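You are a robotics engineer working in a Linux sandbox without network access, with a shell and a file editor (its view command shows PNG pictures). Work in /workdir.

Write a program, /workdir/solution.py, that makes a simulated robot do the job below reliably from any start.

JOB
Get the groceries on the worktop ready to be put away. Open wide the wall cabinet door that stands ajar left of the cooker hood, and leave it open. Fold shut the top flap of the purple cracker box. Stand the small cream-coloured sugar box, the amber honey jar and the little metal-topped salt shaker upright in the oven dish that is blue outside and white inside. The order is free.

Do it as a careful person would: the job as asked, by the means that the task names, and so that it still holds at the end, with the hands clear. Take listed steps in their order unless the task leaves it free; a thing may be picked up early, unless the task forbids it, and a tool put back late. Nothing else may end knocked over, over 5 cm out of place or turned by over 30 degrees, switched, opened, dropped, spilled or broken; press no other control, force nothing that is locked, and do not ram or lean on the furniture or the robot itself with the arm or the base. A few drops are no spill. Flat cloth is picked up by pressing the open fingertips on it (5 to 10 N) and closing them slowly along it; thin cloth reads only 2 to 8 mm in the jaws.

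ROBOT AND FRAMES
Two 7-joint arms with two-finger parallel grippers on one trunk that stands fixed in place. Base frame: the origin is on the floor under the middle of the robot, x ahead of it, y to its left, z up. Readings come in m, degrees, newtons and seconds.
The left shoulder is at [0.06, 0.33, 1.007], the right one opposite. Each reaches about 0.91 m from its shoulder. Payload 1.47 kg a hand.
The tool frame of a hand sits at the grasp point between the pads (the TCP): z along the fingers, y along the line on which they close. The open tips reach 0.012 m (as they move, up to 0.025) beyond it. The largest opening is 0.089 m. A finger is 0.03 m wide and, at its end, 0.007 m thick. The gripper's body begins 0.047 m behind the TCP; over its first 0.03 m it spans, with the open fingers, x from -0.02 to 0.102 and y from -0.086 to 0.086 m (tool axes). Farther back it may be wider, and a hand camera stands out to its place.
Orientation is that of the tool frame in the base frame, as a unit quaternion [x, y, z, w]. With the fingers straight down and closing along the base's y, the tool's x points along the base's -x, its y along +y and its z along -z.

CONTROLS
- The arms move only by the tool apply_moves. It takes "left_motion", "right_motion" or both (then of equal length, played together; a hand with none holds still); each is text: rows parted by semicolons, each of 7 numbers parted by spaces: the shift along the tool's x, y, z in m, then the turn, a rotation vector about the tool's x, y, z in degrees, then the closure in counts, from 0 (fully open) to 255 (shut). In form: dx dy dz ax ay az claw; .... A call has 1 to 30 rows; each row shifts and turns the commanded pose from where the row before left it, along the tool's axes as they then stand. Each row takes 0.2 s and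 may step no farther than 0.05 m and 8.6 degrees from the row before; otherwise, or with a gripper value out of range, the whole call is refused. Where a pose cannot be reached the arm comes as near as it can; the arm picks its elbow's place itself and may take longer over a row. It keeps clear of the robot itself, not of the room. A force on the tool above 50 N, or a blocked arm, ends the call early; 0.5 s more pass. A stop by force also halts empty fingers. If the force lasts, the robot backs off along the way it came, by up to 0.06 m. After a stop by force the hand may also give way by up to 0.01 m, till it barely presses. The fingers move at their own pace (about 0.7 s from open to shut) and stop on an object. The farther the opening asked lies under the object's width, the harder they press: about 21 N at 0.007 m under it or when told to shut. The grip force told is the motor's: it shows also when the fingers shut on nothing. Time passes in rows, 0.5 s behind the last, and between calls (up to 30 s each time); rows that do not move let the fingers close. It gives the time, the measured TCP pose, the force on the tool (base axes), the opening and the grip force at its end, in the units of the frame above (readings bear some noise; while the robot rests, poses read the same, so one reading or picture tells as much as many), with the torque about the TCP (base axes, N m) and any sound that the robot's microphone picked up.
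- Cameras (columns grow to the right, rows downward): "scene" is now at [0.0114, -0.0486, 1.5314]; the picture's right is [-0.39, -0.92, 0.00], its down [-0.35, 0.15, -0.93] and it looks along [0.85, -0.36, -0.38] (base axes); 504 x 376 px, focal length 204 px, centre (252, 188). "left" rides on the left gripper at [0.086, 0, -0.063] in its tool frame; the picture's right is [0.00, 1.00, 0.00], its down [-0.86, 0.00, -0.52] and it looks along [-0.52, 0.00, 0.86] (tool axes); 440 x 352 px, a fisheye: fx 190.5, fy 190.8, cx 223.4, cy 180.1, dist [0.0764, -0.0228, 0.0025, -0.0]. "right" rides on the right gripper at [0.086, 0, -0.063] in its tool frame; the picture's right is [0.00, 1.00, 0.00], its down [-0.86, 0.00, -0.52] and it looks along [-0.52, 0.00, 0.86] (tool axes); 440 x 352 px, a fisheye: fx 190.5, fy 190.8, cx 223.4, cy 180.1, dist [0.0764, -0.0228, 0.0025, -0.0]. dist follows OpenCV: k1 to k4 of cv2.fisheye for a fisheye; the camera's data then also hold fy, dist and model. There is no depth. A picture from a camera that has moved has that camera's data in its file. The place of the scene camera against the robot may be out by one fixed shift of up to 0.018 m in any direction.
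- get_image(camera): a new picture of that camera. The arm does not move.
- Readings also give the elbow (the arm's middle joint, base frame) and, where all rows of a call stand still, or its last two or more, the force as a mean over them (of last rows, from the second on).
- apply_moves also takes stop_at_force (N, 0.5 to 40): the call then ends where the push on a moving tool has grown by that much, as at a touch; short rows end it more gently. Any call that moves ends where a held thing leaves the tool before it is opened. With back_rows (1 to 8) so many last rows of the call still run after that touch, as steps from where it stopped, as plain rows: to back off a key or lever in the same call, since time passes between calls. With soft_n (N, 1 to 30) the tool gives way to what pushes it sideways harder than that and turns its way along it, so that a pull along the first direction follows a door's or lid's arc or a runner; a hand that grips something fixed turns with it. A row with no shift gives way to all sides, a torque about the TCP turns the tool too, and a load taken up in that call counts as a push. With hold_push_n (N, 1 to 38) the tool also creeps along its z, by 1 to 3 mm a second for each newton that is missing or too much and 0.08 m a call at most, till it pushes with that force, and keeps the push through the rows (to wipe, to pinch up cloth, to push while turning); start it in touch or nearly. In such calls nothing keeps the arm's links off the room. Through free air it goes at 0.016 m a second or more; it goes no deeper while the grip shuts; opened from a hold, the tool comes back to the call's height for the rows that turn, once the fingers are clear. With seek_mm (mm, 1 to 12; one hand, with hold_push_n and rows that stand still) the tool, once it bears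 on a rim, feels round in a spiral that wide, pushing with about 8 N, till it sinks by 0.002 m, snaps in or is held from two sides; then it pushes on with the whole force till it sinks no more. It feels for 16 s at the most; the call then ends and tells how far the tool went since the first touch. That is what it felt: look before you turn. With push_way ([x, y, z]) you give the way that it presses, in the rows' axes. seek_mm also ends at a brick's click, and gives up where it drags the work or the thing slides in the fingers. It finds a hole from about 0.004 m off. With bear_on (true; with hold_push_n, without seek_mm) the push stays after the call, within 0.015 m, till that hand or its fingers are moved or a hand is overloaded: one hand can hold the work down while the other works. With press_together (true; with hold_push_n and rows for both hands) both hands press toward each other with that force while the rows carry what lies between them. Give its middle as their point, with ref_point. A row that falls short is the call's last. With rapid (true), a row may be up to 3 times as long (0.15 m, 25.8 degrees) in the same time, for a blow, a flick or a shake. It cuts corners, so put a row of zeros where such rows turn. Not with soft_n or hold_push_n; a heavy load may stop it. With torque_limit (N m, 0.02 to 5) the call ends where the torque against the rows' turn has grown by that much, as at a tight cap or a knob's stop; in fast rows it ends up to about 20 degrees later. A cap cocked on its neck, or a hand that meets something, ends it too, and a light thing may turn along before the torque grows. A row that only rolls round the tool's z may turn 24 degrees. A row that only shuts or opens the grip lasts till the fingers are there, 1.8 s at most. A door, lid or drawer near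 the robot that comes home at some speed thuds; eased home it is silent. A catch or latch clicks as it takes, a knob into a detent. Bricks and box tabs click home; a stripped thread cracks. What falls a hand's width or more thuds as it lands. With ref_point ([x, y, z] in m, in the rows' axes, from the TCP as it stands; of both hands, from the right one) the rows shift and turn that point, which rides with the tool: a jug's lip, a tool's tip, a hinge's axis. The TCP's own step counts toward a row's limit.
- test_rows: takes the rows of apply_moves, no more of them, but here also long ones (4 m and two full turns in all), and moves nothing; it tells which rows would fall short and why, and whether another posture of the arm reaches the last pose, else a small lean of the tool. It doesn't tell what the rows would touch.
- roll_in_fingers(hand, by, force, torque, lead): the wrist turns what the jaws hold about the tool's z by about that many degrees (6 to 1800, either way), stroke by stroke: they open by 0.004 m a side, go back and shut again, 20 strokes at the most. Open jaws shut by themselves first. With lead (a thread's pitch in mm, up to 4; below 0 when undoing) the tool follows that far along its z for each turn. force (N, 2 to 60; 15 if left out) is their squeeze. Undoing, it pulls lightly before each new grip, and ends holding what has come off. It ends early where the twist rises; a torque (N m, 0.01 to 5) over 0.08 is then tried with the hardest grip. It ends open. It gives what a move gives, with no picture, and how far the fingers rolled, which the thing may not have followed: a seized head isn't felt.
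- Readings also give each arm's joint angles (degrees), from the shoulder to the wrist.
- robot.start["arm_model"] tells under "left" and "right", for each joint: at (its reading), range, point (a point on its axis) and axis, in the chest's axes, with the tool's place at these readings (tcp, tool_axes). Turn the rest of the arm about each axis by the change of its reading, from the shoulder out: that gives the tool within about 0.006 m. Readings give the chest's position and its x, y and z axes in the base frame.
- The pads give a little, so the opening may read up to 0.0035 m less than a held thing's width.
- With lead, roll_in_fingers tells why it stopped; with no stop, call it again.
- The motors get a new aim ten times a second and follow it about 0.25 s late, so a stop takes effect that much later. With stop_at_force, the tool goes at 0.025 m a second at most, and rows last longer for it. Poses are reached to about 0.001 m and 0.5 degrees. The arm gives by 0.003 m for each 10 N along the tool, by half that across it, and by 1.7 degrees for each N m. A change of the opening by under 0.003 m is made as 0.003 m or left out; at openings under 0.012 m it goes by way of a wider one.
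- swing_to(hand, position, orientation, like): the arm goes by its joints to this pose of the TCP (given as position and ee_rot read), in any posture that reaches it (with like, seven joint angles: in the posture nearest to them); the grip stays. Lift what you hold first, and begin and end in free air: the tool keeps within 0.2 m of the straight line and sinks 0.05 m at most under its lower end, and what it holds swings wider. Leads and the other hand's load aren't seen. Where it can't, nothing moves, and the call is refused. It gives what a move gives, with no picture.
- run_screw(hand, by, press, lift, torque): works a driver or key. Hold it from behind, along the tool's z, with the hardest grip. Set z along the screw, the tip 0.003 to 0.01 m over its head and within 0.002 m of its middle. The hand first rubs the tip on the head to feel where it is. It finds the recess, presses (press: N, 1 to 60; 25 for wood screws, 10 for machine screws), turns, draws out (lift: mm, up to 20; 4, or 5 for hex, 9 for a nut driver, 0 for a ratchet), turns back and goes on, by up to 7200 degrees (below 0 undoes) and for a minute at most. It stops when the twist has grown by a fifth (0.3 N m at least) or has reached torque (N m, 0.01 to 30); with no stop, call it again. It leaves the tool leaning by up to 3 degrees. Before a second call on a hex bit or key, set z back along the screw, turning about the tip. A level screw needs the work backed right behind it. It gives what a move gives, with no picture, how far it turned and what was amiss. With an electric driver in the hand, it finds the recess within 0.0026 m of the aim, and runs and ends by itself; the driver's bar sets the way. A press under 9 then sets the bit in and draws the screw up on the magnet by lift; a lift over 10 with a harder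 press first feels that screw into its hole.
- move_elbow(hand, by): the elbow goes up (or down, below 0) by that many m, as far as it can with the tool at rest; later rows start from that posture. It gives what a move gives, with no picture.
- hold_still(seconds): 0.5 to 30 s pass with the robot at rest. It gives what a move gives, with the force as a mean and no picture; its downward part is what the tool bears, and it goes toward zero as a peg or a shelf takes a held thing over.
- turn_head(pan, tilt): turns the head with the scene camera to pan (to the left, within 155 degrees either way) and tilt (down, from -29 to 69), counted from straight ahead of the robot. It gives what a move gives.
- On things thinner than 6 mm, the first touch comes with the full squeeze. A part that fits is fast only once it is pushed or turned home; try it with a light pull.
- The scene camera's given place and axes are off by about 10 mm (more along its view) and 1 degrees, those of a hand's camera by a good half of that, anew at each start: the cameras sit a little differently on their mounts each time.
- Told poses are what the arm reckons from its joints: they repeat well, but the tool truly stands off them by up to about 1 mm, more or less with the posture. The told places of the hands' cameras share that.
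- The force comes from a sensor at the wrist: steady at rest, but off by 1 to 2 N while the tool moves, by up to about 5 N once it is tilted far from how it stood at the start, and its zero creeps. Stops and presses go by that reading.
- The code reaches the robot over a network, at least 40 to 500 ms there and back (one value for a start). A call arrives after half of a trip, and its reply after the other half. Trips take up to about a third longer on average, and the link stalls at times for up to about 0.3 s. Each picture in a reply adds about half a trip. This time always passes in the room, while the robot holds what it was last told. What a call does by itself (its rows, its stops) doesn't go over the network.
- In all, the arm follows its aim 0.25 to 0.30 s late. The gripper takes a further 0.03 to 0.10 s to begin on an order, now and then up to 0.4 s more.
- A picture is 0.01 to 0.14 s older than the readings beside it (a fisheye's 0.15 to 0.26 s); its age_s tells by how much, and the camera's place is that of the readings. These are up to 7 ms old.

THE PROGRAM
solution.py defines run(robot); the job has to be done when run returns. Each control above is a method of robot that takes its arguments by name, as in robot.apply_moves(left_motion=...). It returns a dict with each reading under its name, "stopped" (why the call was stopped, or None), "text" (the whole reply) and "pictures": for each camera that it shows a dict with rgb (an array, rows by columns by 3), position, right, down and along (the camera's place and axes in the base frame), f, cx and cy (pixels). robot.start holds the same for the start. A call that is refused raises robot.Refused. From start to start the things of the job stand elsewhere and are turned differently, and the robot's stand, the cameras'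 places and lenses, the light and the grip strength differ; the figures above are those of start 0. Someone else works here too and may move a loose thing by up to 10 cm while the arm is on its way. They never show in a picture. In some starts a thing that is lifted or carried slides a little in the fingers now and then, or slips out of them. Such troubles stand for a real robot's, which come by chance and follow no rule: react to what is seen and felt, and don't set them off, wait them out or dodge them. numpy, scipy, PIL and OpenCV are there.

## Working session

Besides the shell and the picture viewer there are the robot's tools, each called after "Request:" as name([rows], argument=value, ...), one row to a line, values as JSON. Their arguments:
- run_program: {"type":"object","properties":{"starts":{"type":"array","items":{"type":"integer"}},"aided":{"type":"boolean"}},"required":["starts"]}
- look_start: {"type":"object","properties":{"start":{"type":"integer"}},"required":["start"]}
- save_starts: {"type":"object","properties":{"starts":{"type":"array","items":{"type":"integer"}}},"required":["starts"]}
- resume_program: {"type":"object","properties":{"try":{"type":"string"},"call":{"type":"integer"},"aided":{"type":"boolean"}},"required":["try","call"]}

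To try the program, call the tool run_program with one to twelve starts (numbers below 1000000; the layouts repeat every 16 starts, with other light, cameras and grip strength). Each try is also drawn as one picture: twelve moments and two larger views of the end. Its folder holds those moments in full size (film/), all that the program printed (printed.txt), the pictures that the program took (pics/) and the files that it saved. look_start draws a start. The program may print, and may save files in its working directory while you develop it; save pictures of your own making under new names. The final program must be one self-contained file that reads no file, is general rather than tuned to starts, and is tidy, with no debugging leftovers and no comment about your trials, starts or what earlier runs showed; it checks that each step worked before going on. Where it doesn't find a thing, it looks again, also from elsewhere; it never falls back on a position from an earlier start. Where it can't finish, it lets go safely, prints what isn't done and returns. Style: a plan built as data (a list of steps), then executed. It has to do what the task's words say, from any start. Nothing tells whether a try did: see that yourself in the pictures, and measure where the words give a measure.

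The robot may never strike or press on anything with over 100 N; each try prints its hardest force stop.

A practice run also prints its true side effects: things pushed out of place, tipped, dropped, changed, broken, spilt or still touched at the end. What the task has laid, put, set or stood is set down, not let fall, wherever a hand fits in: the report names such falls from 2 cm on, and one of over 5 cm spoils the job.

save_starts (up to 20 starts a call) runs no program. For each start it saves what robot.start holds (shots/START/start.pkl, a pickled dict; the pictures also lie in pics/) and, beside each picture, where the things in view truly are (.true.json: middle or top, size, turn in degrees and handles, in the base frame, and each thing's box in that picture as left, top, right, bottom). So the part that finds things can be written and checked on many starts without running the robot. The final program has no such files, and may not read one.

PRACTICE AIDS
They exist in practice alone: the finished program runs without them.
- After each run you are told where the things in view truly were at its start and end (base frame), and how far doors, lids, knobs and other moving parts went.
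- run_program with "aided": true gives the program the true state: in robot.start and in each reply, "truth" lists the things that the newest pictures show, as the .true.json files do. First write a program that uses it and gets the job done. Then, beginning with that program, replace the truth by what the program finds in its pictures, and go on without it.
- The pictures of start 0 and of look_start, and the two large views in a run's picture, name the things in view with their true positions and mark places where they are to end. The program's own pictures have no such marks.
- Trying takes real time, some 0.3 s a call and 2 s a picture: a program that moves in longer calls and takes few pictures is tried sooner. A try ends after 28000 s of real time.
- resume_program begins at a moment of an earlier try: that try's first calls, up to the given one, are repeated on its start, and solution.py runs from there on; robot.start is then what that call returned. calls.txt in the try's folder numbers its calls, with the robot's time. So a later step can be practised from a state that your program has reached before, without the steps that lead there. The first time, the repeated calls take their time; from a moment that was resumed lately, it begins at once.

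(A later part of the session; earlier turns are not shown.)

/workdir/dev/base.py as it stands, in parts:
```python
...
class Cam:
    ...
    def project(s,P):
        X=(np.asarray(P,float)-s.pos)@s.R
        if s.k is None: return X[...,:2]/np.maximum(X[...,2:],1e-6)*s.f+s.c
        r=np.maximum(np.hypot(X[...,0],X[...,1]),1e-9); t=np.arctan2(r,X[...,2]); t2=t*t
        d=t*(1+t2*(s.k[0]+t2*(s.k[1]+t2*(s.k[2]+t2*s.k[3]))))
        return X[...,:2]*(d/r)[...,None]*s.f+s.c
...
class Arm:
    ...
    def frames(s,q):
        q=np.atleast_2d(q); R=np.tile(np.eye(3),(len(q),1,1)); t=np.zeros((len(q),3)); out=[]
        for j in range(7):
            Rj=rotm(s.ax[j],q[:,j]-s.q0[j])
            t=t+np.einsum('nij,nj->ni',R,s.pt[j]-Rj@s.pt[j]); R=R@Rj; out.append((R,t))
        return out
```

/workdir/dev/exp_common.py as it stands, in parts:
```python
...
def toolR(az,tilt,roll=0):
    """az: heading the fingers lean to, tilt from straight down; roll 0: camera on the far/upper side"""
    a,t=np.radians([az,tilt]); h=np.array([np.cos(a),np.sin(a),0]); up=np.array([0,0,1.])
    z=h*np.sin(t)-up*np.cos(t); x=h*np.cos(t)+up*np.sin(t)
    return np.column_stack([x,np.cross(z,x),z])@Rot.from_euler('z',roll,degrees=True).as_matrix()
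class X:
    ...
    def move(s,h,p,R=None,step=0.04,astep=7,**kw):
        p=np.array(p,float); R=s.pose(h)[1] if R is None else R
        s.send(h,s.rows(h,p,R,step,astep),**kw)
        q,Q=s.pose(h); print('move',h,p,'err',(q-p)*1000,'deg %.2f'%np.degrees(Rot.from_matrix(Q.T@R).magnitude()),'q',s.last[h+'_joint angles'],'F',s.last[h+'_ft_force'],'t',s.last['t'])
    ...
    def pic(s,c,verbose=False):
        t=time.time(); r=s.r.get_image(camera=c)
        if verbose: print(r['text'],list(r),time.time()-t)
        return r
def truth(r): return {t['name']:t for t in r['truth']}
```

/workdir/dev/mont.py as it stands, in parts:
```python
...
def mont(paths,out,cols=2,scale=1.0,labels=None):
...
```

View /workdir/dev/m1.png

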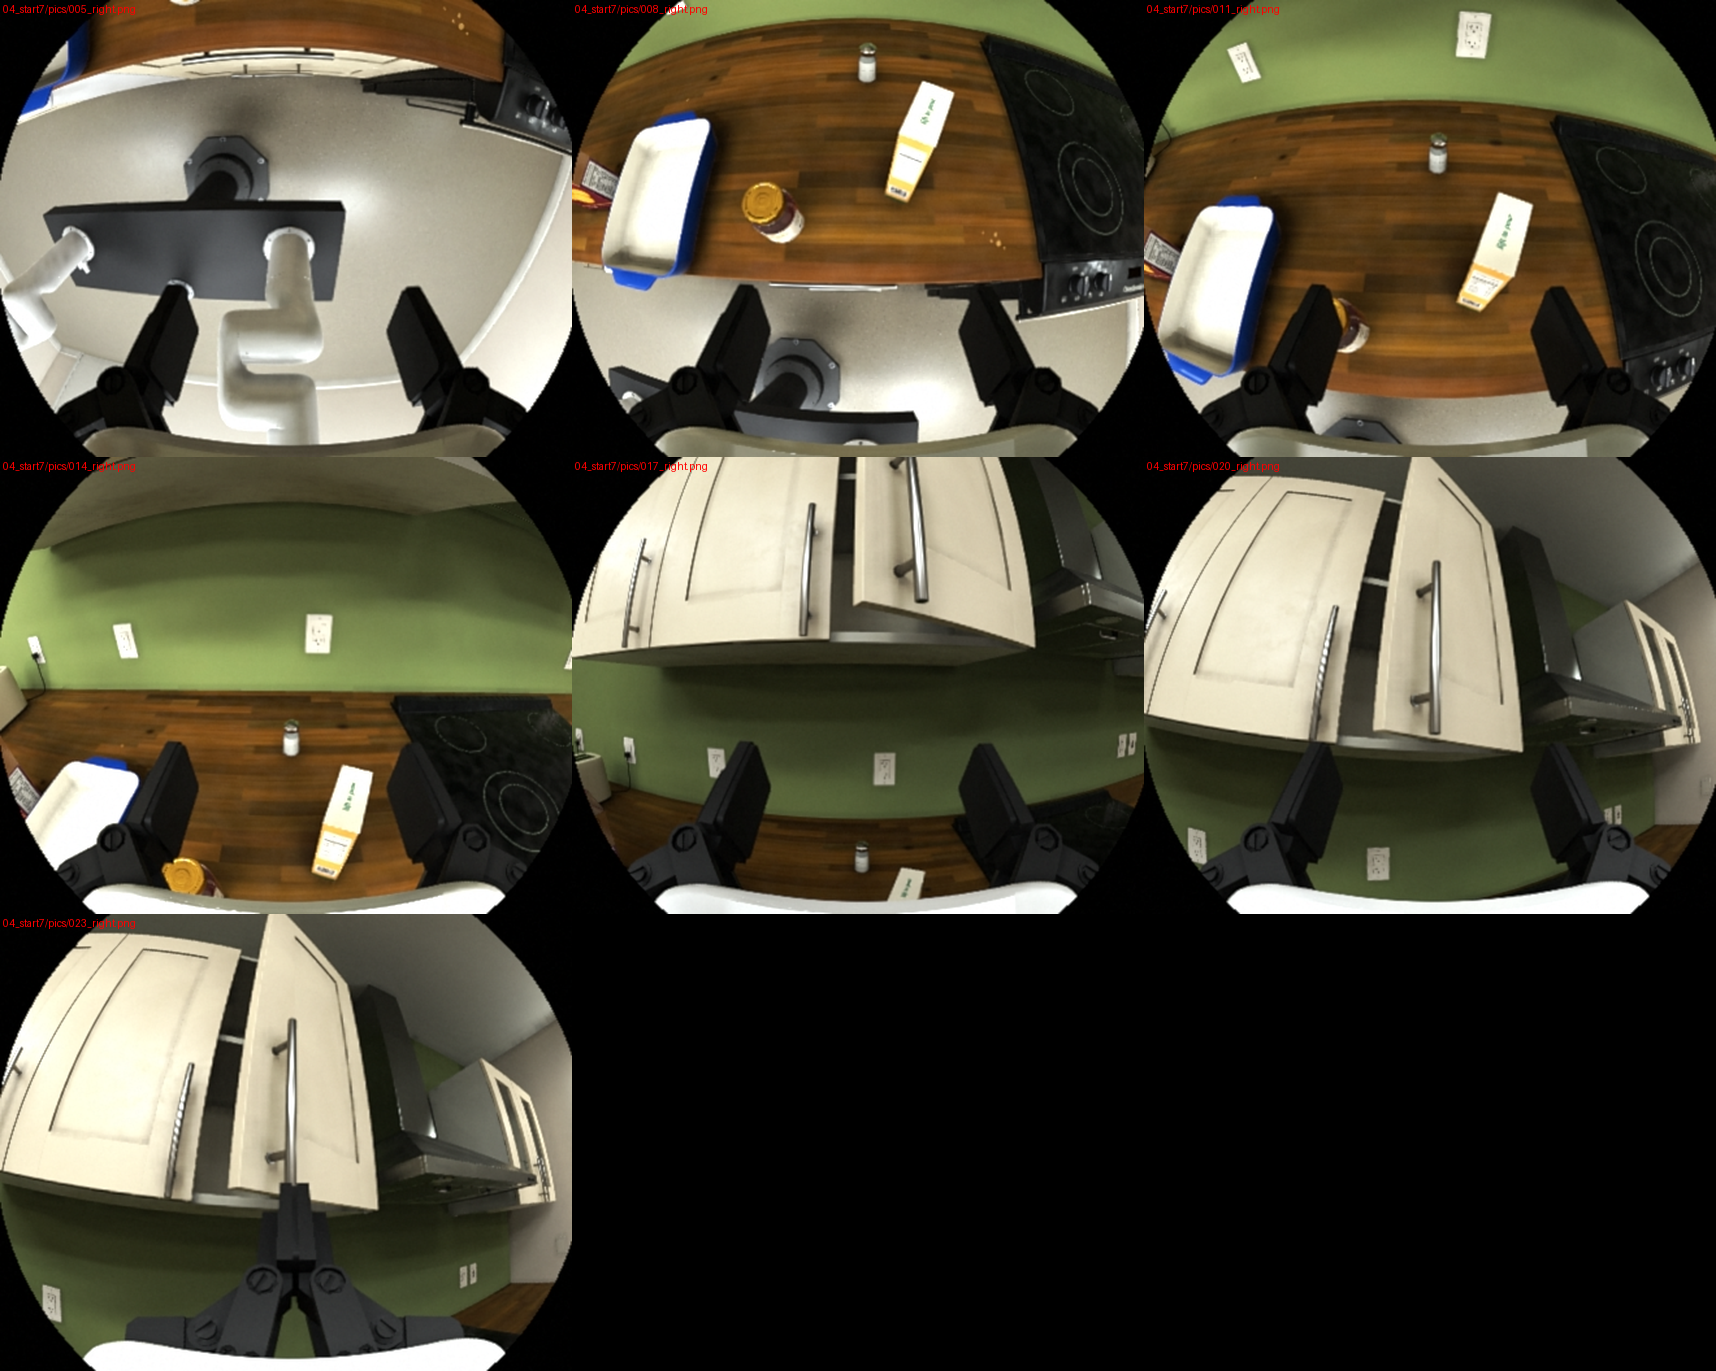

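View /workdir/dev/m2.png

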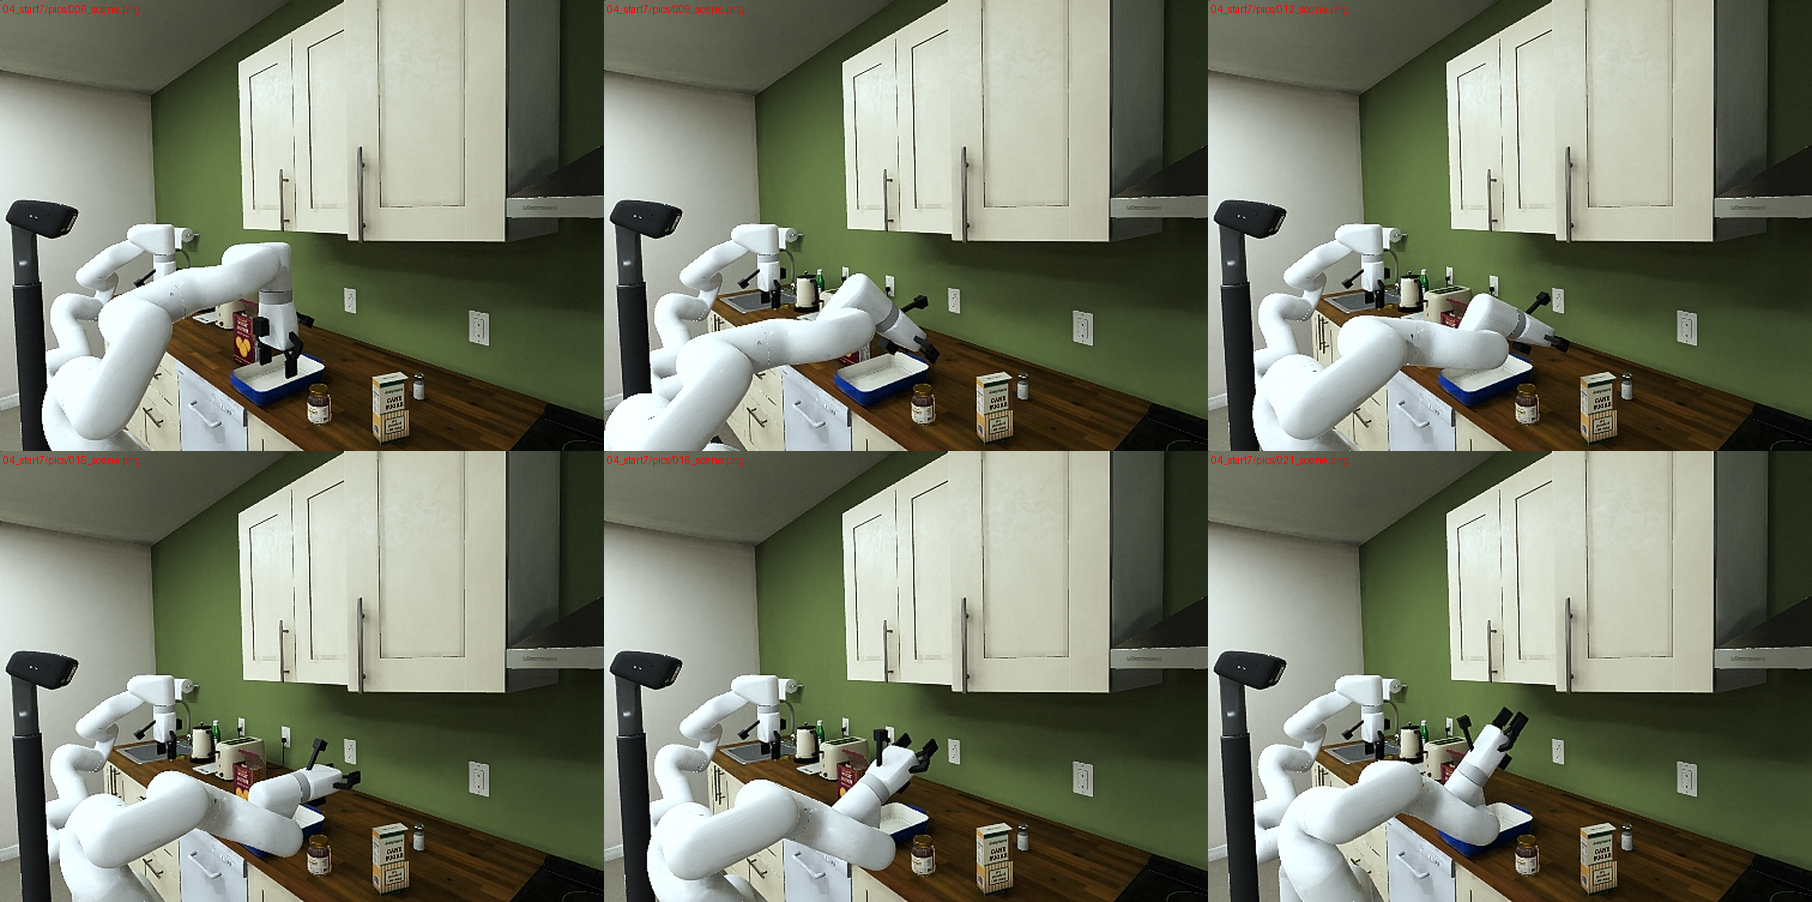

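```bash
cd /workdir; cat >> dev/base.py <<'E'
def _fk(s,q):
    F=s.frames(q); R,t=F[-1]
    p=R@s.tcp+t; Rt=R@s.Rt
    ax=np.stack([F[j][0]@s.ax[j] for j in range(7)],1); pt=np.stack([F[j][0]@s.pt[j]+F[j][1] for j in range(7)],1)
    J=np.concatenate([np.cross(ax,p[:,None]-pt),ax],2).transpose(0,2,1)
    return p,Rt,J
Arm.fk=_fk
def _ik(s,q,p,R,n=8,W=None):
    q=np.array(np.atleast_2d(q),float)
    for _ in range(n):
        p0,R0,J=s.fk(q)
        e=np.concatenate([p-p0,Rot.from_matrix(R@R0.transpose(0,2,1)).as_rotvec()],1)
        Jw=J if W is None else J*W
        dq=(Jw.transpose(0,2,1)@np.linalg.solve(Jw@J.transpose(0,2,1)+1e-5*np.eye(6),e[...,None]))[...,0]
        q=np.clip(q+dq*np.minimum(1,0.4/np.maximum(np.abs(dq).max(1,keepdims=True),1e-9)),s.lim[:,0],s.lim[:,1])
    return q
Arm.ik=_ik
E
cat > dev/t2.py <<'E'
exec(open('dev/base.py').read()); exec(open('dev/exp_common.py').read())
np.set_printoptions(precision=1)
st=pickle.load(open(f'shots/7/start.pkl','rb')); a=Arm(st,'right')
P=[([0.33,-0.33,1.20],toolR(0,0,-120),[39.9, -37.2, -21.3, 107.0, -13.2, 107.9, -101.3]),([0.33,-0.33,1.20],toolR(0,0,-60),[21.6, -34.5, -11.9, 107.6, -7.1, 106.1, -50.3]),([0.33,-0.33,1.20],toolR(0,0,0),[4.5, -33.0, -2.4, 107.6, -1.5, 105.4, 2.1]),([0.45,-0.33,1.20],toolR(0,45,0),[4.8, -47.6, -3.2, 137.4, -4.7, 45.2, 3.7]),([0.55,-0.33,1.20],toolR(0,60,0),[3.9, -32.4, -3.9, 139.2, -6.1, 13.3, 4.3]),([0.55,-0.33,1.25],toolR(0,90,0),[-5.8, -27.4, 3.5, 149.5, -4.8, -32.3, 5.7]),([0.45,-0.33,1.35],toolR(0,120,0),[-6.8, -33.1, 4.4, 156.0, -1.5, -63.3, 4.3]),([0.42,-0.33,1.42],toolR(-20,140,0),[-15.8, -23.1, 23.4, 142.8, 23.3, -82.8, -17.6])]
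q=a.q0[None]
for p,R,qq in P:
    p0,R0,_=a.fk(q); p0=p0[0];R0=R0[0]; w=Rot.from_matrix(R0.T@R).as_rotvec()
    for f in np.linspace(0,1,21)[1:]:
        q=a.ik(q,p0+(np.array(p)-p0)*f,R0@Rot.from_rotvec(w*f).as_matrix(),3)
    print(np.degrees(q[0]),qq, (a.fk(np.radians(qq))[0][0]-p)*1000)
    q=np.radians(qq)[None]
E
python3 dev/t2.py
```

```text
[  40.5  -37.6  -21.5  107.   -13.6  108.1 -101.1] [39.9, -37.2, -21.3, 107.0, -13.2, 107.9, -101.3] [ 0.9  0.5 -0.6]
[ 22.2 -34.4 -12.3 107.5  -7.2 106.1 -50. ] [21.6, -34.5, -11.9, 107.6, -7.1, 106.1, -50.3] [-0.8 -0.2  0.2]
[  4.9 -33.1  -2.7 107.6  -1.5 105.4   2.2] [4.5, -33.0, -2.4, 107.6, -1.5, 105.4, 2.1] [ 0.5  0.4 -0.2]
[  3.9 -47.6  -2.5 137.6  -4.   45.1   3.1] [4.8, -47.6, -3.2, 137.4, -4.7, 45.2, 3.7] [ 0.2 -0.1  0.7]
[  3.7 -32.3  -3.7 139.1  -6.4  13.3   4.8] [3.9, -32.4, -3.9, 139.2, -6.1, 13.3, 4.3] [-0.4 -0.1 -1.1]
[ -5.3 -27.4   3.  149.5  -4.9 -32.4   5.5] [-5.8, -27.4, 3.5, 149.5, -4.8, -32.3, 5.7] [0.2 0.1 0.2]
[ -7.  -33.2   4.4 155.8  -1.9 -62.9   4.6] [-6.8, -33.1, 4.4, 156.0, -1.5, -63.3, 4.3] [-0.8 -0.2 -0.7]
[-14.2 -22.7  22.4 142.6  23.6 -83.3 -18.4] [-15.8, -23.1, 23.4, 142.8, 23.3, -82.8, -17.6] [ 0.6  0.2 -0.3]
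```

```bash
cd /workdir; cat > dev/e2.py <<'E'
def run(robot):
    x=X(robot); T=truth(robot.start)
    D=T['middle wall cabinet right door']; H=np.array(D['pivot'])
    x.claw['right']=255
    x.move('right',[0.33,-0.33,1.20],toolR(0,0,-120))
    x.move('right',[0.40,-0.33,1.22],toolR(0,30,-50))
    x.move('right',[0.50,-0.33,1.25],toolR(0,80,0))
    x.move('right',[0.42,-0.33,1.35],toolR(0,120,0))
    def pose(th,n,z):
        t=np.radians(th); u=np.array([-np.sin(t),np.cos(t),0]); nn=np.array([-np.cos(t),-np.sin(t),0])
        p=H+0.335*u+n*nn; p[2]=z
        return p,toolR(np.interp(th,[29,100],[-60,-20]),135)
    x.move('right',*pose(29,-0.07,1.40))
    x.pic('scene'); x.pic('right')
    x.move('right',*pose(29,-0.07,1.485),step=0.02)
    x.pic('scene'); x.pic('right')
    for th in list(range(30,90,10))+list(range(90,106,2)):
        x.move('right',*pose(th,-0.03,1.485),step=0.01,stop_at_force=8)
        r=x.pic('scene'); print(th,truth(r).get('middle wall cabinet right door',{}).get('now'),x.last['text'].split('chest axes')[1][55:])
        if x.last['stopped']: break
    x.move('right',*pose(90,-0.06,1.485),step=0.02)
    x.move('right',*pose(90,-0.06,1.40),step=0.02)
    r=x.pic('scene'); print(truth(r).get('middle wall cabinet right door',{}).get('now'));x.pic('right')
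    # flap
    F=T['cracker box flap']; P=np.array(F['pivot'])
    x.claw['left']=255
    x.move('left',[0.33,0.33,1.20],toolR(0,0,120))
    x.move('left',[0.40,0.33,1.24],toolR(0,20,50))
    x.move('left',P+[-0.06,0,0.14],toolR(0,45,0))
    x.pic('left')
    R=toolR(0,35,0)
    x.move('left',P+[-0.02,0,0.11]-0.025*R[:,2],R)
    x.pic('left')
    for a in [70,60,50,40,30,20,15,10,7,4,2,0,-2,-4,-6]:
        t=np.radians(a); tip=P+0.047*np.array([-np.cos(t),0,np.sin(t)])+[0,0,0.008]
        x.move('left',tip-0.025*R[:,2],R,step=0.005,stop_at_force=8)
        r=x.pic('left'); t=truth(r); print(a,t.get('cracker box flap',{}).get('now'),t.get('cracker box'),x.last['text'].split('chest axes')[1][55:],[k for k in x.last if 'sound' in k])
        if x.last['stopped']: break
    x.move('left',x.pose('left')[0]+[0,0,0.08],step=0.02)
    r=x.pic('left'); print(truth(r).get('cracker box flap'))
    robot.hold_still(seconds=5)
    r=x.pic('left'); print(truth(r).get('cracker box flap'))
E
cat dev/base.py dev/exp_common.py dev/e2.py > solution.py
```

```text
(no output)
```

Request:
run_program(starts=[9], aided=true)

```text
start 9: the program ran to its end; ended at 81 s after 78 calls; force stops 0; side effects: none; picture: runs/005_start9/film.png
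truly, at the start (base frame, m): middle wall cabinet right door middle [0.578, -0.589, 1.846], turned to 29.0 degrees (shut 0.0, open 100.0); cracker box flap middle [0.562, 0.19, 1.158], turned to 59.9 degrees (shut 0.0, open 190.0); sugar box middle [0.537, -0.611, 1.0], turned 89.0 degrees; oven dish middle [0.733, -0.064, 0.945], turned -14.0 degrees; honey jar middle [0.52, -0.26, 0.963], turned -90.0 degrees; salt shaker middle [0.47, -0.35, 0.959], turned 112.0 degrees; lid middle [0.52, -0.26, 1.007], turned -90.0 degrees; cracker sleeve middle [0.55, 0.224, 1.019], turned -90.0 degrees; cracker box middle [0.55, 0.19, 1.02], turned -90.0 degrees; cracker sleeve middle [0.55, 0.156, 1.019], turned -70.0 degrees; sugar box flap middle [0.541, -0.611, 1.085], turned to -0.0 degrees (shut 0.0, open 190.0)
truly, at the end (base frame, m): middle wall cabinet right door middle [0.478, -0.782, 1.846], turned to 100.0 degrees (shut 0.0, open 100.0); cracker box flap middle [0.545, 0.19, 1.125], turned to -0.0 degrees (shut 0.0, open 190.0); sugar box middle [0.537, -0.611, 1.0], turned 89.0 degrees; oven dish middle [0.733, -0.064, 0.945], turned -14.0 degrees; honey jar middle [0.52, -0.26, 0.963], turned -90.0 degrees; salt shaker middle [0.47, -0.35, 0.959], turned 112.0 degrees; cracker box middle [0.55, 0.19, 1.02], turned -90.0 degrees; sugar box flap middle [0.541, -0.611, 1.085], turned to -0.0 degrees (shut 0.0, open 190.0)
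truly, parts that move: middle wall cabinet right door turns from 0 (shut) to 100 (open) degrees: 29 at the start, 29 to 100 on the way, 100 at the end; cracker box flap turns from 0 (shut) to 190 (open) degrees: 59.9 at the start, -0 to 59.9 on the way, -0 at the end; sugar box flap turns from 0 (shut) to 190 (open) degrees: -0 at the start, -0 to -0 on the way, -0 at the end; middle wall cabinet left door turns from 0 (shut) to 94 (open) degrees: 0 at the start, 0 to 0 on the way, 0 at the end
racker box', 'centre': [0.55, 0.19, 1.02], 'size': [0.15, 0.064, 0.211], 'yaw': -90.0, 'tilt': 0, 'foot_top_z': [0.915, 1.126]}  []
move left [0.5208 0.19   1.1588] err [-0.6751  0.6     0.6426] deg 0.46 q [33.7, -23.3, -9.9, 120.9, -21.8, 51.5, 32.5] F [0.5, 0.1, 0.6] t 68.0
4 3.4 {'name': 'cracker box', 'centre': [0.55, 0.19, 1.02], 'size': [0.15, 0.064, 0.211], 'yaw': -90.0, 'tilt': 0, 'foot_top_z': [0.915, 1.126]}  []
move left [0.5207 0.19   1.1571] err [ 0.6108  0.4    -0.5191] deg 0.32 q [33.5, -23.5, -9.8, 121.9, -22.4, 50.1, 33.0] F [-0.1, -0.3, 0.5] t 69.2
2 0.9 {'name': 'cracker box', 'centre': [0.55, 0.19, 1.02], 'size': [0.15, 0.064, 0.211], 'yaw': -90.0, 'tilt': 0, 'foot_top_z': [0.915, 1.126]}  []
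move left [0.5207 0.19   1.1555] err [-0.0606 -0.5     0.2212] deg 0.26 q [33.4, -23.3, -9.6, 121.7, -22.5, 50.6, 33.1] F [0.3, 0.1, 0.7] t 70.2
0 -0.0 {'name': 'cracker box', 'centre': [0.55, 0.19, 1.02], 'size': [0.15, 0.064, 0.211], 'yaw': -90.0, 'tilt': 0, 'foot_top_z': [0.915, 1.126]} eard: thud []
move left [0.5207 0.19   1.1538] err [-0.0892 -0.3     1.7615] deg 0.54 q [33.5, -23.5, -9.9, 122.0, -22.0, 50.1, 33.0] F [0.1, 0.1, 3.0] t 71.2
-2 -0.0 {'name': 'cracker box', 'centre': [0.55, 0.19, 1.02], 'size': [0.15, 0.064, 0.211], 'yaw': -90.0, 'tilt': 0, 'foot_top_z': [0.915, 1.126]} 1.0]] []
move left [0.5208 0.19   1.1522] err [-0.1751 -0.5     3.2998] deg 0.42 q [33.3, -23.6, -9.5, 122.2, -22.7, 49.9, 33.3] F [-0.8, -0.3, 6.4] t 72.2
-4 -0.0 {'name': 'cracker box', 'centre': [0.55, 0.19, 1.02], 'size': [0.15, 0.064, 0.211], 'yaw': -90.0, 'tilt': 0, 'foot_top_z': [0.915, 1.126]} 1.0]] []
move left [0.5209 0.19   1.1506] err [-0.6181 -0.3     4.634 ] deg 0.31 q [33.4, -23.6, -9.8, 122.2, -22.1, 49.9, 32.7] F [0.3, -1.2, 11.4] t 73.2
-6 -0.0 {'name': 'cracker box', 'centre': [0.55, 0.19, 1.02], 'size': [0.15, 0.064, 0.211], 'yaw': -90.0, 'tilt': 0, 'foot_top_z': [0.915, 1.126]} .0001, 1.0]] []
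move left [0.5203 0.1897 1.2352] err [  1.4   0.5 -10.4] deg 0.96 q [33.7, -20.6, -8.9, 108.0, -19.0, 61.7, 28.6] F [0.0, 0.1, 0.1] t 74.9
{'name': 'cracker box flap', 'centre': [0.545, 0.19, 1.125], 'handles': [[0.517, 0.19, 1.127]], 'moves': 'turns', 'axis': [0.0, 1.0, 0.0], 'pivot': [0.582, 0.19, 1.127], 'now': -0.0, 'shut_open': [0.0, 190.0]}
{'name': 'cracker box flap', 'centre': [0.545, 0.19, 1.125], 'handles': [[0.517, 0.19, 1.127]], 'moves': 'turns', 'axis': [0.0, 1.0, 0.0], 'pivot': [0.582, 0.19, 1.127], 'now': -0.0, 'shut_open': [0.0, 190.0]}
```

```bash
cd /workdir; cut -c1-230 runs/005_start9/printed.txt | sed "s/{'name': 'cracker box', //"
```

```text
move right [ 0.33 -0.33  1.2 ] err [-0.2  0.9 -0.4] deg 0.26 q [40.0, -37.2, -21.2, 107.0, -13.3, 108.1, -101.4] F [0.0, 0.3, 0.2] t 2.4
move right [ 0.4  -0.33  1.22] err [ 0.  -1.4  0.2] deg 0.09 q [16.1, -45.7, -8.3, 123.2, -10.7, 72.5, -40.8] F [0.1, 0.1, -0.1] t 5.3
move right [ 0.5  -0.33  1.25] err [0.1 0.  0.8] deg 0.45 q [0.4, -43.9, -0.1, 152.6, 1.1, -8.9, -0.7] F [0.6, 0.1, 0.4] t 7.9
move right [ 0.42 -0.33  1.35] err [-0.2  1.1 -0.5] deg 0.41 q [0.8, -41.1, -0.3, 160.6, 0.2, -59.3, -0.9] F [1.2, -0.1, 0.7] t 9.8
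move right [ 0.5618 -0.4291  1.4   ] err [-0.4122 -0.5343  0.1   ] deg 0.28 q [-4.3, 19.6, 14.2, 94.8, 37.1, -94.6, -60.4] F [0.2, 0.0, 0.5] t 12.2
move right [ 0.5618 -0.4291  1.485 ] err [ 0.5878  0.2657 -0.3   ] deg 0.20 q [-1.9, 18.7, 13.7, 80.5, 38.2, -83.7, -70.8] F [0.4, 0.3, 0.7] t 14.2
move right [ 0.5215 -0.4509  1.485 ] err [-0.6808 -0.5185  0.9   ] deg 0.49 q [-5.8, 8.4, 12.6, 94.9, 38.7, -83.4, -63.7] F [0.8, 0.2, 0.4] t 16.9
30 32.4 
move right [ 0.4706 -0.4801  1.485 ] err [ 0.2525 -0.0085 -0.4   ] deg 0.25 q [-9.8, -5.3, 9.0, 112.4, 35.9, -78.5, -51.1] F [0.8, -0.3, 0.7] t 20.1
40 41.7 
move right [ 0.4257 -0.5177  1.485 ] err [0.0413 0.6848 0.5   ] deg 0.31 q [-12.6, -16.3, 1.8, 124.6, 27.4, -71.8, -37.3] F [0.6, 0.0, 0.7] t 23.2
50 51.4 
move right [ 0.3879 -0.5625  1.485 ] err [ 0.4185 -0.4808  0.2   ] deg 0.14 q [-14.3, -23.0, -9.9, 131.4, 11.4, -66.2, -21.0] F [1.0, 0.1, 0.6] t 26.3
60 61.1 
move right [ 0.3585 -0.6132  1.485 ] err [-0.0636 -0.0675  0.5   ] deg 0.33 q [-13.7, -24.2, -25.1, 130.9, -8.2, -63.5, -3.3] F [0.8, -0.1, 0.5] t 29.5
70 70.7 
move right [ 0.3383 -0.6683  1.485 ] err [-0.1988  0.3836  0.2   ] deg 0.33 q [-10.9, -18.4, -42.5, 122.8, -25.9, -65.3, 17.0] F [1.0, 0.0, 0.7] t 32.6
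80 80.4 
move right [ 0.328 -0.726  1.485] err [-0.3 -0.4  0.6] deg 0.17 q [-11.4, 0.7, -61.8, 106.6, -32.0, -75.5, 46.9] F [0.9, 0.3, 0.9] t 35.9
90 90.6 
move right [ 0.3272 -0.7377  1.485 ] err [ 0.3429  0.3096 -0.1   ] deg 0.24 q [-15.0, 6.4, -63.4, 102.6, -30.5, -78.3, 53.9] F [0.9, 0.1, 0.8] t 37.1
92 92.5 
move right [ 0.3267 -0.7494  1.485 ] err [ 0.7767 -0.1585 -0.2   ] deg 0.17 q [-20.5, 12.2, -63.1, 97.9, -28.1, -81.0, 60.9] F [1.3, -0.1, 0.4] t 38.4
94 94.7 
move right [ 0.3267 -0.7612  1.485 ] err [-0.6993 -0.0186  0.2   ] deg 0.19 q [-25.7, 16.4, -61.9, 93.6, -26.4, -82.5, 66.0] F [0.7, 0.2, 0.7] t 39.6
96 96.6 
move right [ 0.3271 -0.7729  1.485 ] err [ 0.215  -0.2851 -0.3   ] deg 0.13 q [-30.6, 20.4, -60.3, 89.0, -24.5, -83.4, 70.2] F [1.0, 0.1, 0.7] t 40.9
98 98.7 
STOP stopped in row 2 (right hand): the force on the tool changed by as much as was asked; the commanded pose now lies on the row's line, as far along as the tool got
move right [ 0.3279 -0.7846  1.485 ] err [-0.38    3.8279 -0.1   ] deg 0.18 q [-34.0, 22.8, -59.1, 85.7, -23.5, -83.9, 73.0] F [-0.8, 2.9, -0.6] t 42.4
100 100.0 .0001, 1.0]]
stopped in row 2 (right hand): the force on the tool changed by as much as was asked; the commanded pose now lies on the row's line, as far along as the tool got
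move right [ 0.328 -0.696  1.485] err [ 1.4 -0.7 -0.1] deg 0.47 q [-8.7, -10.1, -54.9, 114.4, -33.5, -70.9, 34.8] F [0.6, -0.2, 0.6] t 44.2
move right [ 0.328 -0.696  1.4  ] err [-2.7  0.2  0.1] deg 0.31 q [-9.7, -4.8, -57.7, 125.4, -31.5, -85.2, 32.0] F [0.9, 0.4, 1.2] t 45.8
100.0
move left [0.33 0.33 1.2 ] err [ 0.4 -0.2 -0.2] deg 0.30 q [65.5, -45.1, -30.7, 105.6, -23.2, 113.7, -87.2] F [-0.2, -0.1, 0.1] t 48.5
move left [0.4  0.33 1.24] err [-1.   0.1  0.4] deg 0.19 q [44.3, -40.4, -22.0, 108.0, -22.3, 90.8, -29.2] F [0.0, 0.0, 0.0] t 51.4
move left [0.522 0.19  1.267] err [ 0.2 -0.3  1.2] deg 0.23 q [31.3, -24.7, -5.8, 110.4, -24.8, 54.4, 32.7] F [0.1, 0.0, 0.3] t 53.6
move left [0.5477 0.19   1.2575] err [ 0.2394  0.2    -1.0788] deg 0.27 q [32.5, -14.6, -9.4, 97.9, -17.0, 64.7, 25.6] F [0.3, -0.2, 0.3] t 55.0
move left [0.5516 0.19   1.1996] err [-0.2856  0.9    -0.1444] deg 0.32 q [31.5, -17.1, -9.4, 109.8, -18.4, 55.0, 28.0] F [0.0, 0.1, 0.2] t 58.1
70 55.8 'centre': [0.55, 0.19, 1.02], 'size': [0.15, 0.064, 0.211], 'yaw': -90.0, 'tilt': 0, 'foot_top_z': [0.915, 1.126]}  []
move left [0.5442 0.19   1.1962] err [-0.9606 -0.3     0.618 ] deg 0.32 q [34.6, -18.7, -11.3, 111.4, -20.2, 55.1, 29.7] F [0.1, -0.1, 0.1] t 59.3
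60 47.8 'centre': [0.55, 0.19, 1.02], 'size': [0.15, 0.064, 0.211], 'yaw': -90.0, 'tilt': 0, 'foot_top_z': [0.915, 1.126]}  []
move left [0.5374 0.19   1.1915] err [ 0.0504 -0.1    -0.5829] deg 0.59 q [34.6, -19.7, -11.0, 113.0, -20.4, 55.0, 29.5] F [0.2, 0.0, 0.3] t 60.5
50 38.7 'centre': [0.55, 0.19, 1.02], 'size': [0.15, 0.064, 0.211], 'yaw': -90.0, 'tilt': 0, 'foot_top_z': [0.915, 1.126]}  []
move left [0.5317 0.19   1.1857] err [ 0.4435 -0.2     0.6102] deg 0.45 q [34.4, -20.6, -10.7, 114.3, -20.5, 55.0, 30.5] F [0.1, 0.1, 0.1] t 61.7
40 31.7 'centre': [0.55, 0.19, 1.02], 'size': [0.15, 0.064, 0.211], 'yaw': -90.0, 'tilt': 0, 'foot_top_z': [0.915, 1.126]}  []
move left [0.527 0.19  1.179] err [0.1426 0.6    0.4212] deg 0.30 q [34.1, -22.1, -10.2, 117.1, -21.5, 53.3, 31.6] F [0.4, 0.2, 0.3] t 62.9
30 23.9 'centre': [0.55, 0.19, 1.02], 'size': [0.15, 0.064, 0.211], 'yaw': -90.0, 'tilt': 0, 'foot_top_z': [0.915, 1.126]}  []
move left [0.5235 0.19   1.1716] err [-0.195  -0.4     0.0463] deg 0.30 q [33.9, -22.8, -9.9, 119.0, -21.8, 52.3, 32.2] F [0.2, 0.1, 0.2] t 64.0
20 15.1 'centre': [0.55, 0.19, 1.02], 'size': [0.15, 0.064, 0.211], 'yaw': -90.0, 'tilt': 0, 'foot_top_z': [0.915, 1.126]}  []
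move left [0.5223 0.19   1.1676] err [-0.0621 -0.2    -0.1433] deg 0.45 q [33.9, -22.7, -10.0, 119.2, -21.5, 52.6, 32.1] F [0.2, -0.1, 0.1] t 65.0
15 10.8 'centre': [0.55, 0.19, 1.02], 'size': [0.15, 0.064, 0.211], 'yaw': -90.0, 'tilt': 0, 'foot_top_z': [0.915, 1.126]}  []
move left [0.5214 0.19   1.1636] err [ 0.1254  0.7    -0.5403] deg 0.30 q [33.6, -23.4, -9.8, 120.8, -22.2, 51.1, 32.7] F [0.3, -0.1, 0.2] t 66.1
10 6.6 'centre': [0.55, 0.19, 1.02], 'size': [0.15, 0.064, 0.211], 'yaw': -90.0, 'tilt': 0, 'foot_top_z': [0.915, 1.126]}  []
move left [0.521  0.19   1.1612] err [ 0.3891 -1.3    -0.0067] deg 0.26 q [33.6, -23.0, -9.6, 120.6, -22.3, 51.5, 32.8] F [0.1, 0.0, 0.4] t 67.1
7 5.2 'centre': [0.55, 0.19, 1.02], 'size': [0.15, 0.064, 0.211], 'yaw': -90.0, 'tilt': 0, 'foot_top_z': [0.915, 1.126]}  []
move left [0.5208 0.19   1.1588] err [-0.6751  0.6     0.6426] deg 0.46 q [33.7, -23.3, -9.9, 120.9, -21.8, 51.5, 32.5] F [0.5, 0.1, 0.6] t 68.0
4 3.4 'centre': [0.55, 0.19, 1.02], 'size': [0.15, 0.064, 0.211], 'yaw': -90.0, 'tilt': 0, 'foot_top_z': [0.915, 1.126]}  []
move left [0.5207 0.19   1.1571] err [ 0.6108  0.4    -0.5191] deg 0.32 q [33.5, -23.5, -9.8, 121.9, -22.4, 50.1, 33.0] F [-0.1, -0.3, 0.5] t 69.2
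2 0.9 'centre': [0.55, 0.19, 1.02], 'size': [0.15, 0.064, 0.211], 'yaw': -90.0, 'tilt': 0, 'foot_top_z': [0.915, 1.126]}  []
move left [0.5207 0.19   1.1555] err [-0.0606 -0.5     0.2212] deg 0.26 q [33.4, -23.3, -9.6, 121.7, -22.5, 50.6, 33.1] F [0.3, 0.1, 0.7] t 70.2
0 -0.0 'centre': [0.55, 0.19, 1.02], 'size': [0.15, 0.064, 0.211], 'yaw': -90.0, 'tilt': 0, 'foot_top_z': [0.915, 1.126]} eard: thud []
move left [0.5207 0.19   1.1538] err [-0.0892 -0.3     1.7615] deg 0.54 q [33.5, -23.5, -9.9, 122.0, -22.0, 50.1, 33.0] F [0.1, 0.1, 3.0] t 71.2
-2 -0.0 'centre': [0.55, 0.19, 1.02], 'size': [0.15, 0.064, 0.211], 'yaw': -90.0, 'tilt': 0, 'foot_top_z': [0.915, 1.126]} 1.0]] []
move left [0.5208 0.19   1.1522] err [-0.1751 -0.5     3.2998] deg 0.42 q [33.3, -23.6, -9.5, 122.2, -22.7, 49.9, 33.3] F [-0.8, -0.3, 6.4] t 72.2
-4 -0.0 'centre': [0.55, 0.19, 1.02], 'size': [0.15, 0.064, 0.211], 'yaw': -90.0, 'tilt': 0, 'foot_top_z': [0.915, 1.126]} 1.0]] []
move left [0.5209 0.19   1.1506] err [-0.6181 -0.3     4.634 ] deg 0.31 q [33.4, -23.6, -9.8, 122.2, -22.1, 49.9, 32.7] F [0.3, -1.2, 11.4] t 73.2
-6 -0.0 'centre': [0.55, 0.19, 1.02], 'size': [0.15, 0.064, 0.211], 'yaw': -90.0, 'tilt': 0, 'foot_top_z': [0.915, 1.126]} .0001, 1.0]] []
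move left [0.5203 0.1897 1.2352] err [  1.4   0.5 -10.4] deg 0.96 q [33.7, -20.6, -8.9, 108.0, -19.0, 61.7, 28.6] F [0.0, 0.1, 0.1] t 74.9
{'name': 'cracker box flap', 'centre': [0.545, 0.19, 1.125], 'handles': [[0.517, 0.19, 1.127]], 'moves': 'turns', 'axis': [0.0, 1.0, 0.0], 'pivot': [0.582, 0.19, 1.127], 'now': -0.0, 'shut_open': [0.0, 190.0]}
{'name': 'cracker box flap', 'centre': [0.545, 0.19, 1.125], 'handles': [[0.517, 0.19, 1.127]], 'moves': 'turns', 'axis': [0.0, 1.0, 0.0], 'pivot': [0.582, 0.19, 1.127], 'now': -0.0, 'shut_open': [0.0, 190.0]}
```

View /workdir/runs/005_start9/film.png

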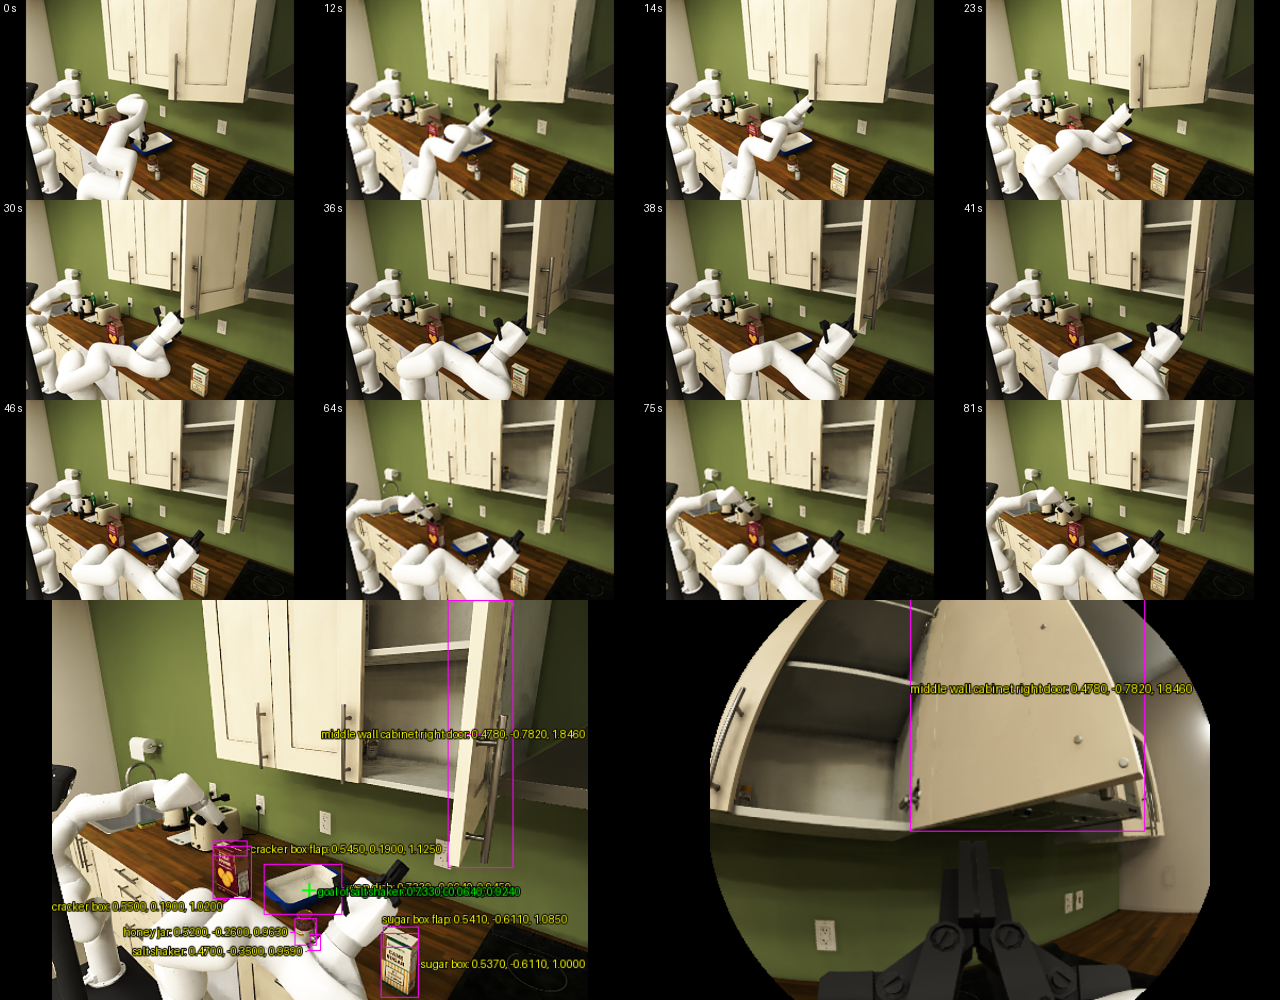

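```bash
cd /workdir; cat > dev/t3.py <<'E'
exec(open('dev/base.py').read()); exec(open('dev/exp_common.py').read())
from PIL import Image
import sys; sys.path.insert(0,'dev'); from mont import mont
# spheres in the zero posture, from the shoulder: link, x,y,z,r
S=[(1,0,0,0.06,0.07),(1,0,0,0.14,0.065),(2,0.0,0,0.22,0.06),(2,0.0525,-0.07,0.293,0.06),(3,0.0525,0,0.293,0.06),(3,0.0,0,0.36,0.055),(3,-0.025,0,0.43,0.05),(4,-0.025,0,0.49,0.045),(4,-0.025,-0.04,0.56,0.045),(4,-0.025,-0.06,0.6355,0.045),
(5,-0.025,0,0.6355,0.047),(5,-0.101,0,0.6355,0.05),(5,-0.101,0,0.69,0.042)]
G=[(0,0,-0.15,0.04),(0,0.025,-0.11,0.04),(0,-0.025,-0.11,0.04),(0,0.025,-0.075,0.03),(0,-0.025,-0.075,0.03),(0.088,0,-0.068,0.022),(0.06,0,-0.1,0.012),(0,0.068,-0.06,0.02),(0,-0.068,-0.06,0.02),(0,0.052,-0.0,0.015),(0,-0.052,0,0.015)]
def draw(st,pic,hand,q,img):
    a=Arm(st,hand); F0=a.frames(np.zeros(7)); F=a.frames(np.radians(q)); c=Cam(pic); k=3
    pts=[]
    for l,x,y,z,r in S:
        w=a.pt[0]+[x,y,z]; loc=F0[l][0][0].T@(w-F0[l][1][0]); pts.append((F[l][0][0]@loc+F[l][1][0],r))
    p,R,_=a.fk(np.radians(q))
    for x,y,z,r in G: pts.append((p[0]+R[0]@[x,y,z],r))
    for P,r in pts:
        uv=c.project(P); d=(P-c.pos)@c.R[:,2]
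        cv2.circle(img,tuple(int(v) for v in (uv+0.5)*k),int(r/d*c.f[0]*k),(255,0,0),1)
ims=[]
for s in (2,10,14,5):
    st=pickle.load(open(f'shots/{s}/start.pkl','rb')); pic=st['pictures']['scene']; img=cv2.resize(pic['rgb'],None,fx=3,fy=3,interpolation=cv2.INTER_CUBIC)
    for h in('left','right'): draw(st,pic,h,st[h+'_joint angles'],img)
    ims.append(Image.fromarray(img))
mont(ims,'dev/m1.png',2,0.65)
st=pickle.load(open(f'shots/7/start.pkl','rb')); ims=[]
for n,q in (('006',[4.5, -33.0, -2.4, 107.6, -1.5, 105.4, 2.1]),('009',[4.8, -47.6, -3.2, 137.4, -4.7, 45.2, 3.7]),('015',[-5.8, -27.4, 3.5, 149.5, -4.8, -32.3, 5.7]),('021',[-15.8, -23.1, 23.4, 142.8, 23.3, -82.8, -17.6])):
    pic=json.load(open(f'runs/004_start7/pics/{n}_scene.json')); img=cv2.resize(np.array(Image.open(f'runs/004_start7/pics/{n}_scene.png').convert('RGB')),None,fx=3,fy=3,interpolation=cv2.INTER_CUBIC)
    draw(st,pic,'right',q,img); ims.append(Image.fromarray(img[500:,:1000]))
mont(ims,'dev/m2.png',2,0.9)
E
python3 dev/t3.py
```

```text
(no output)
```

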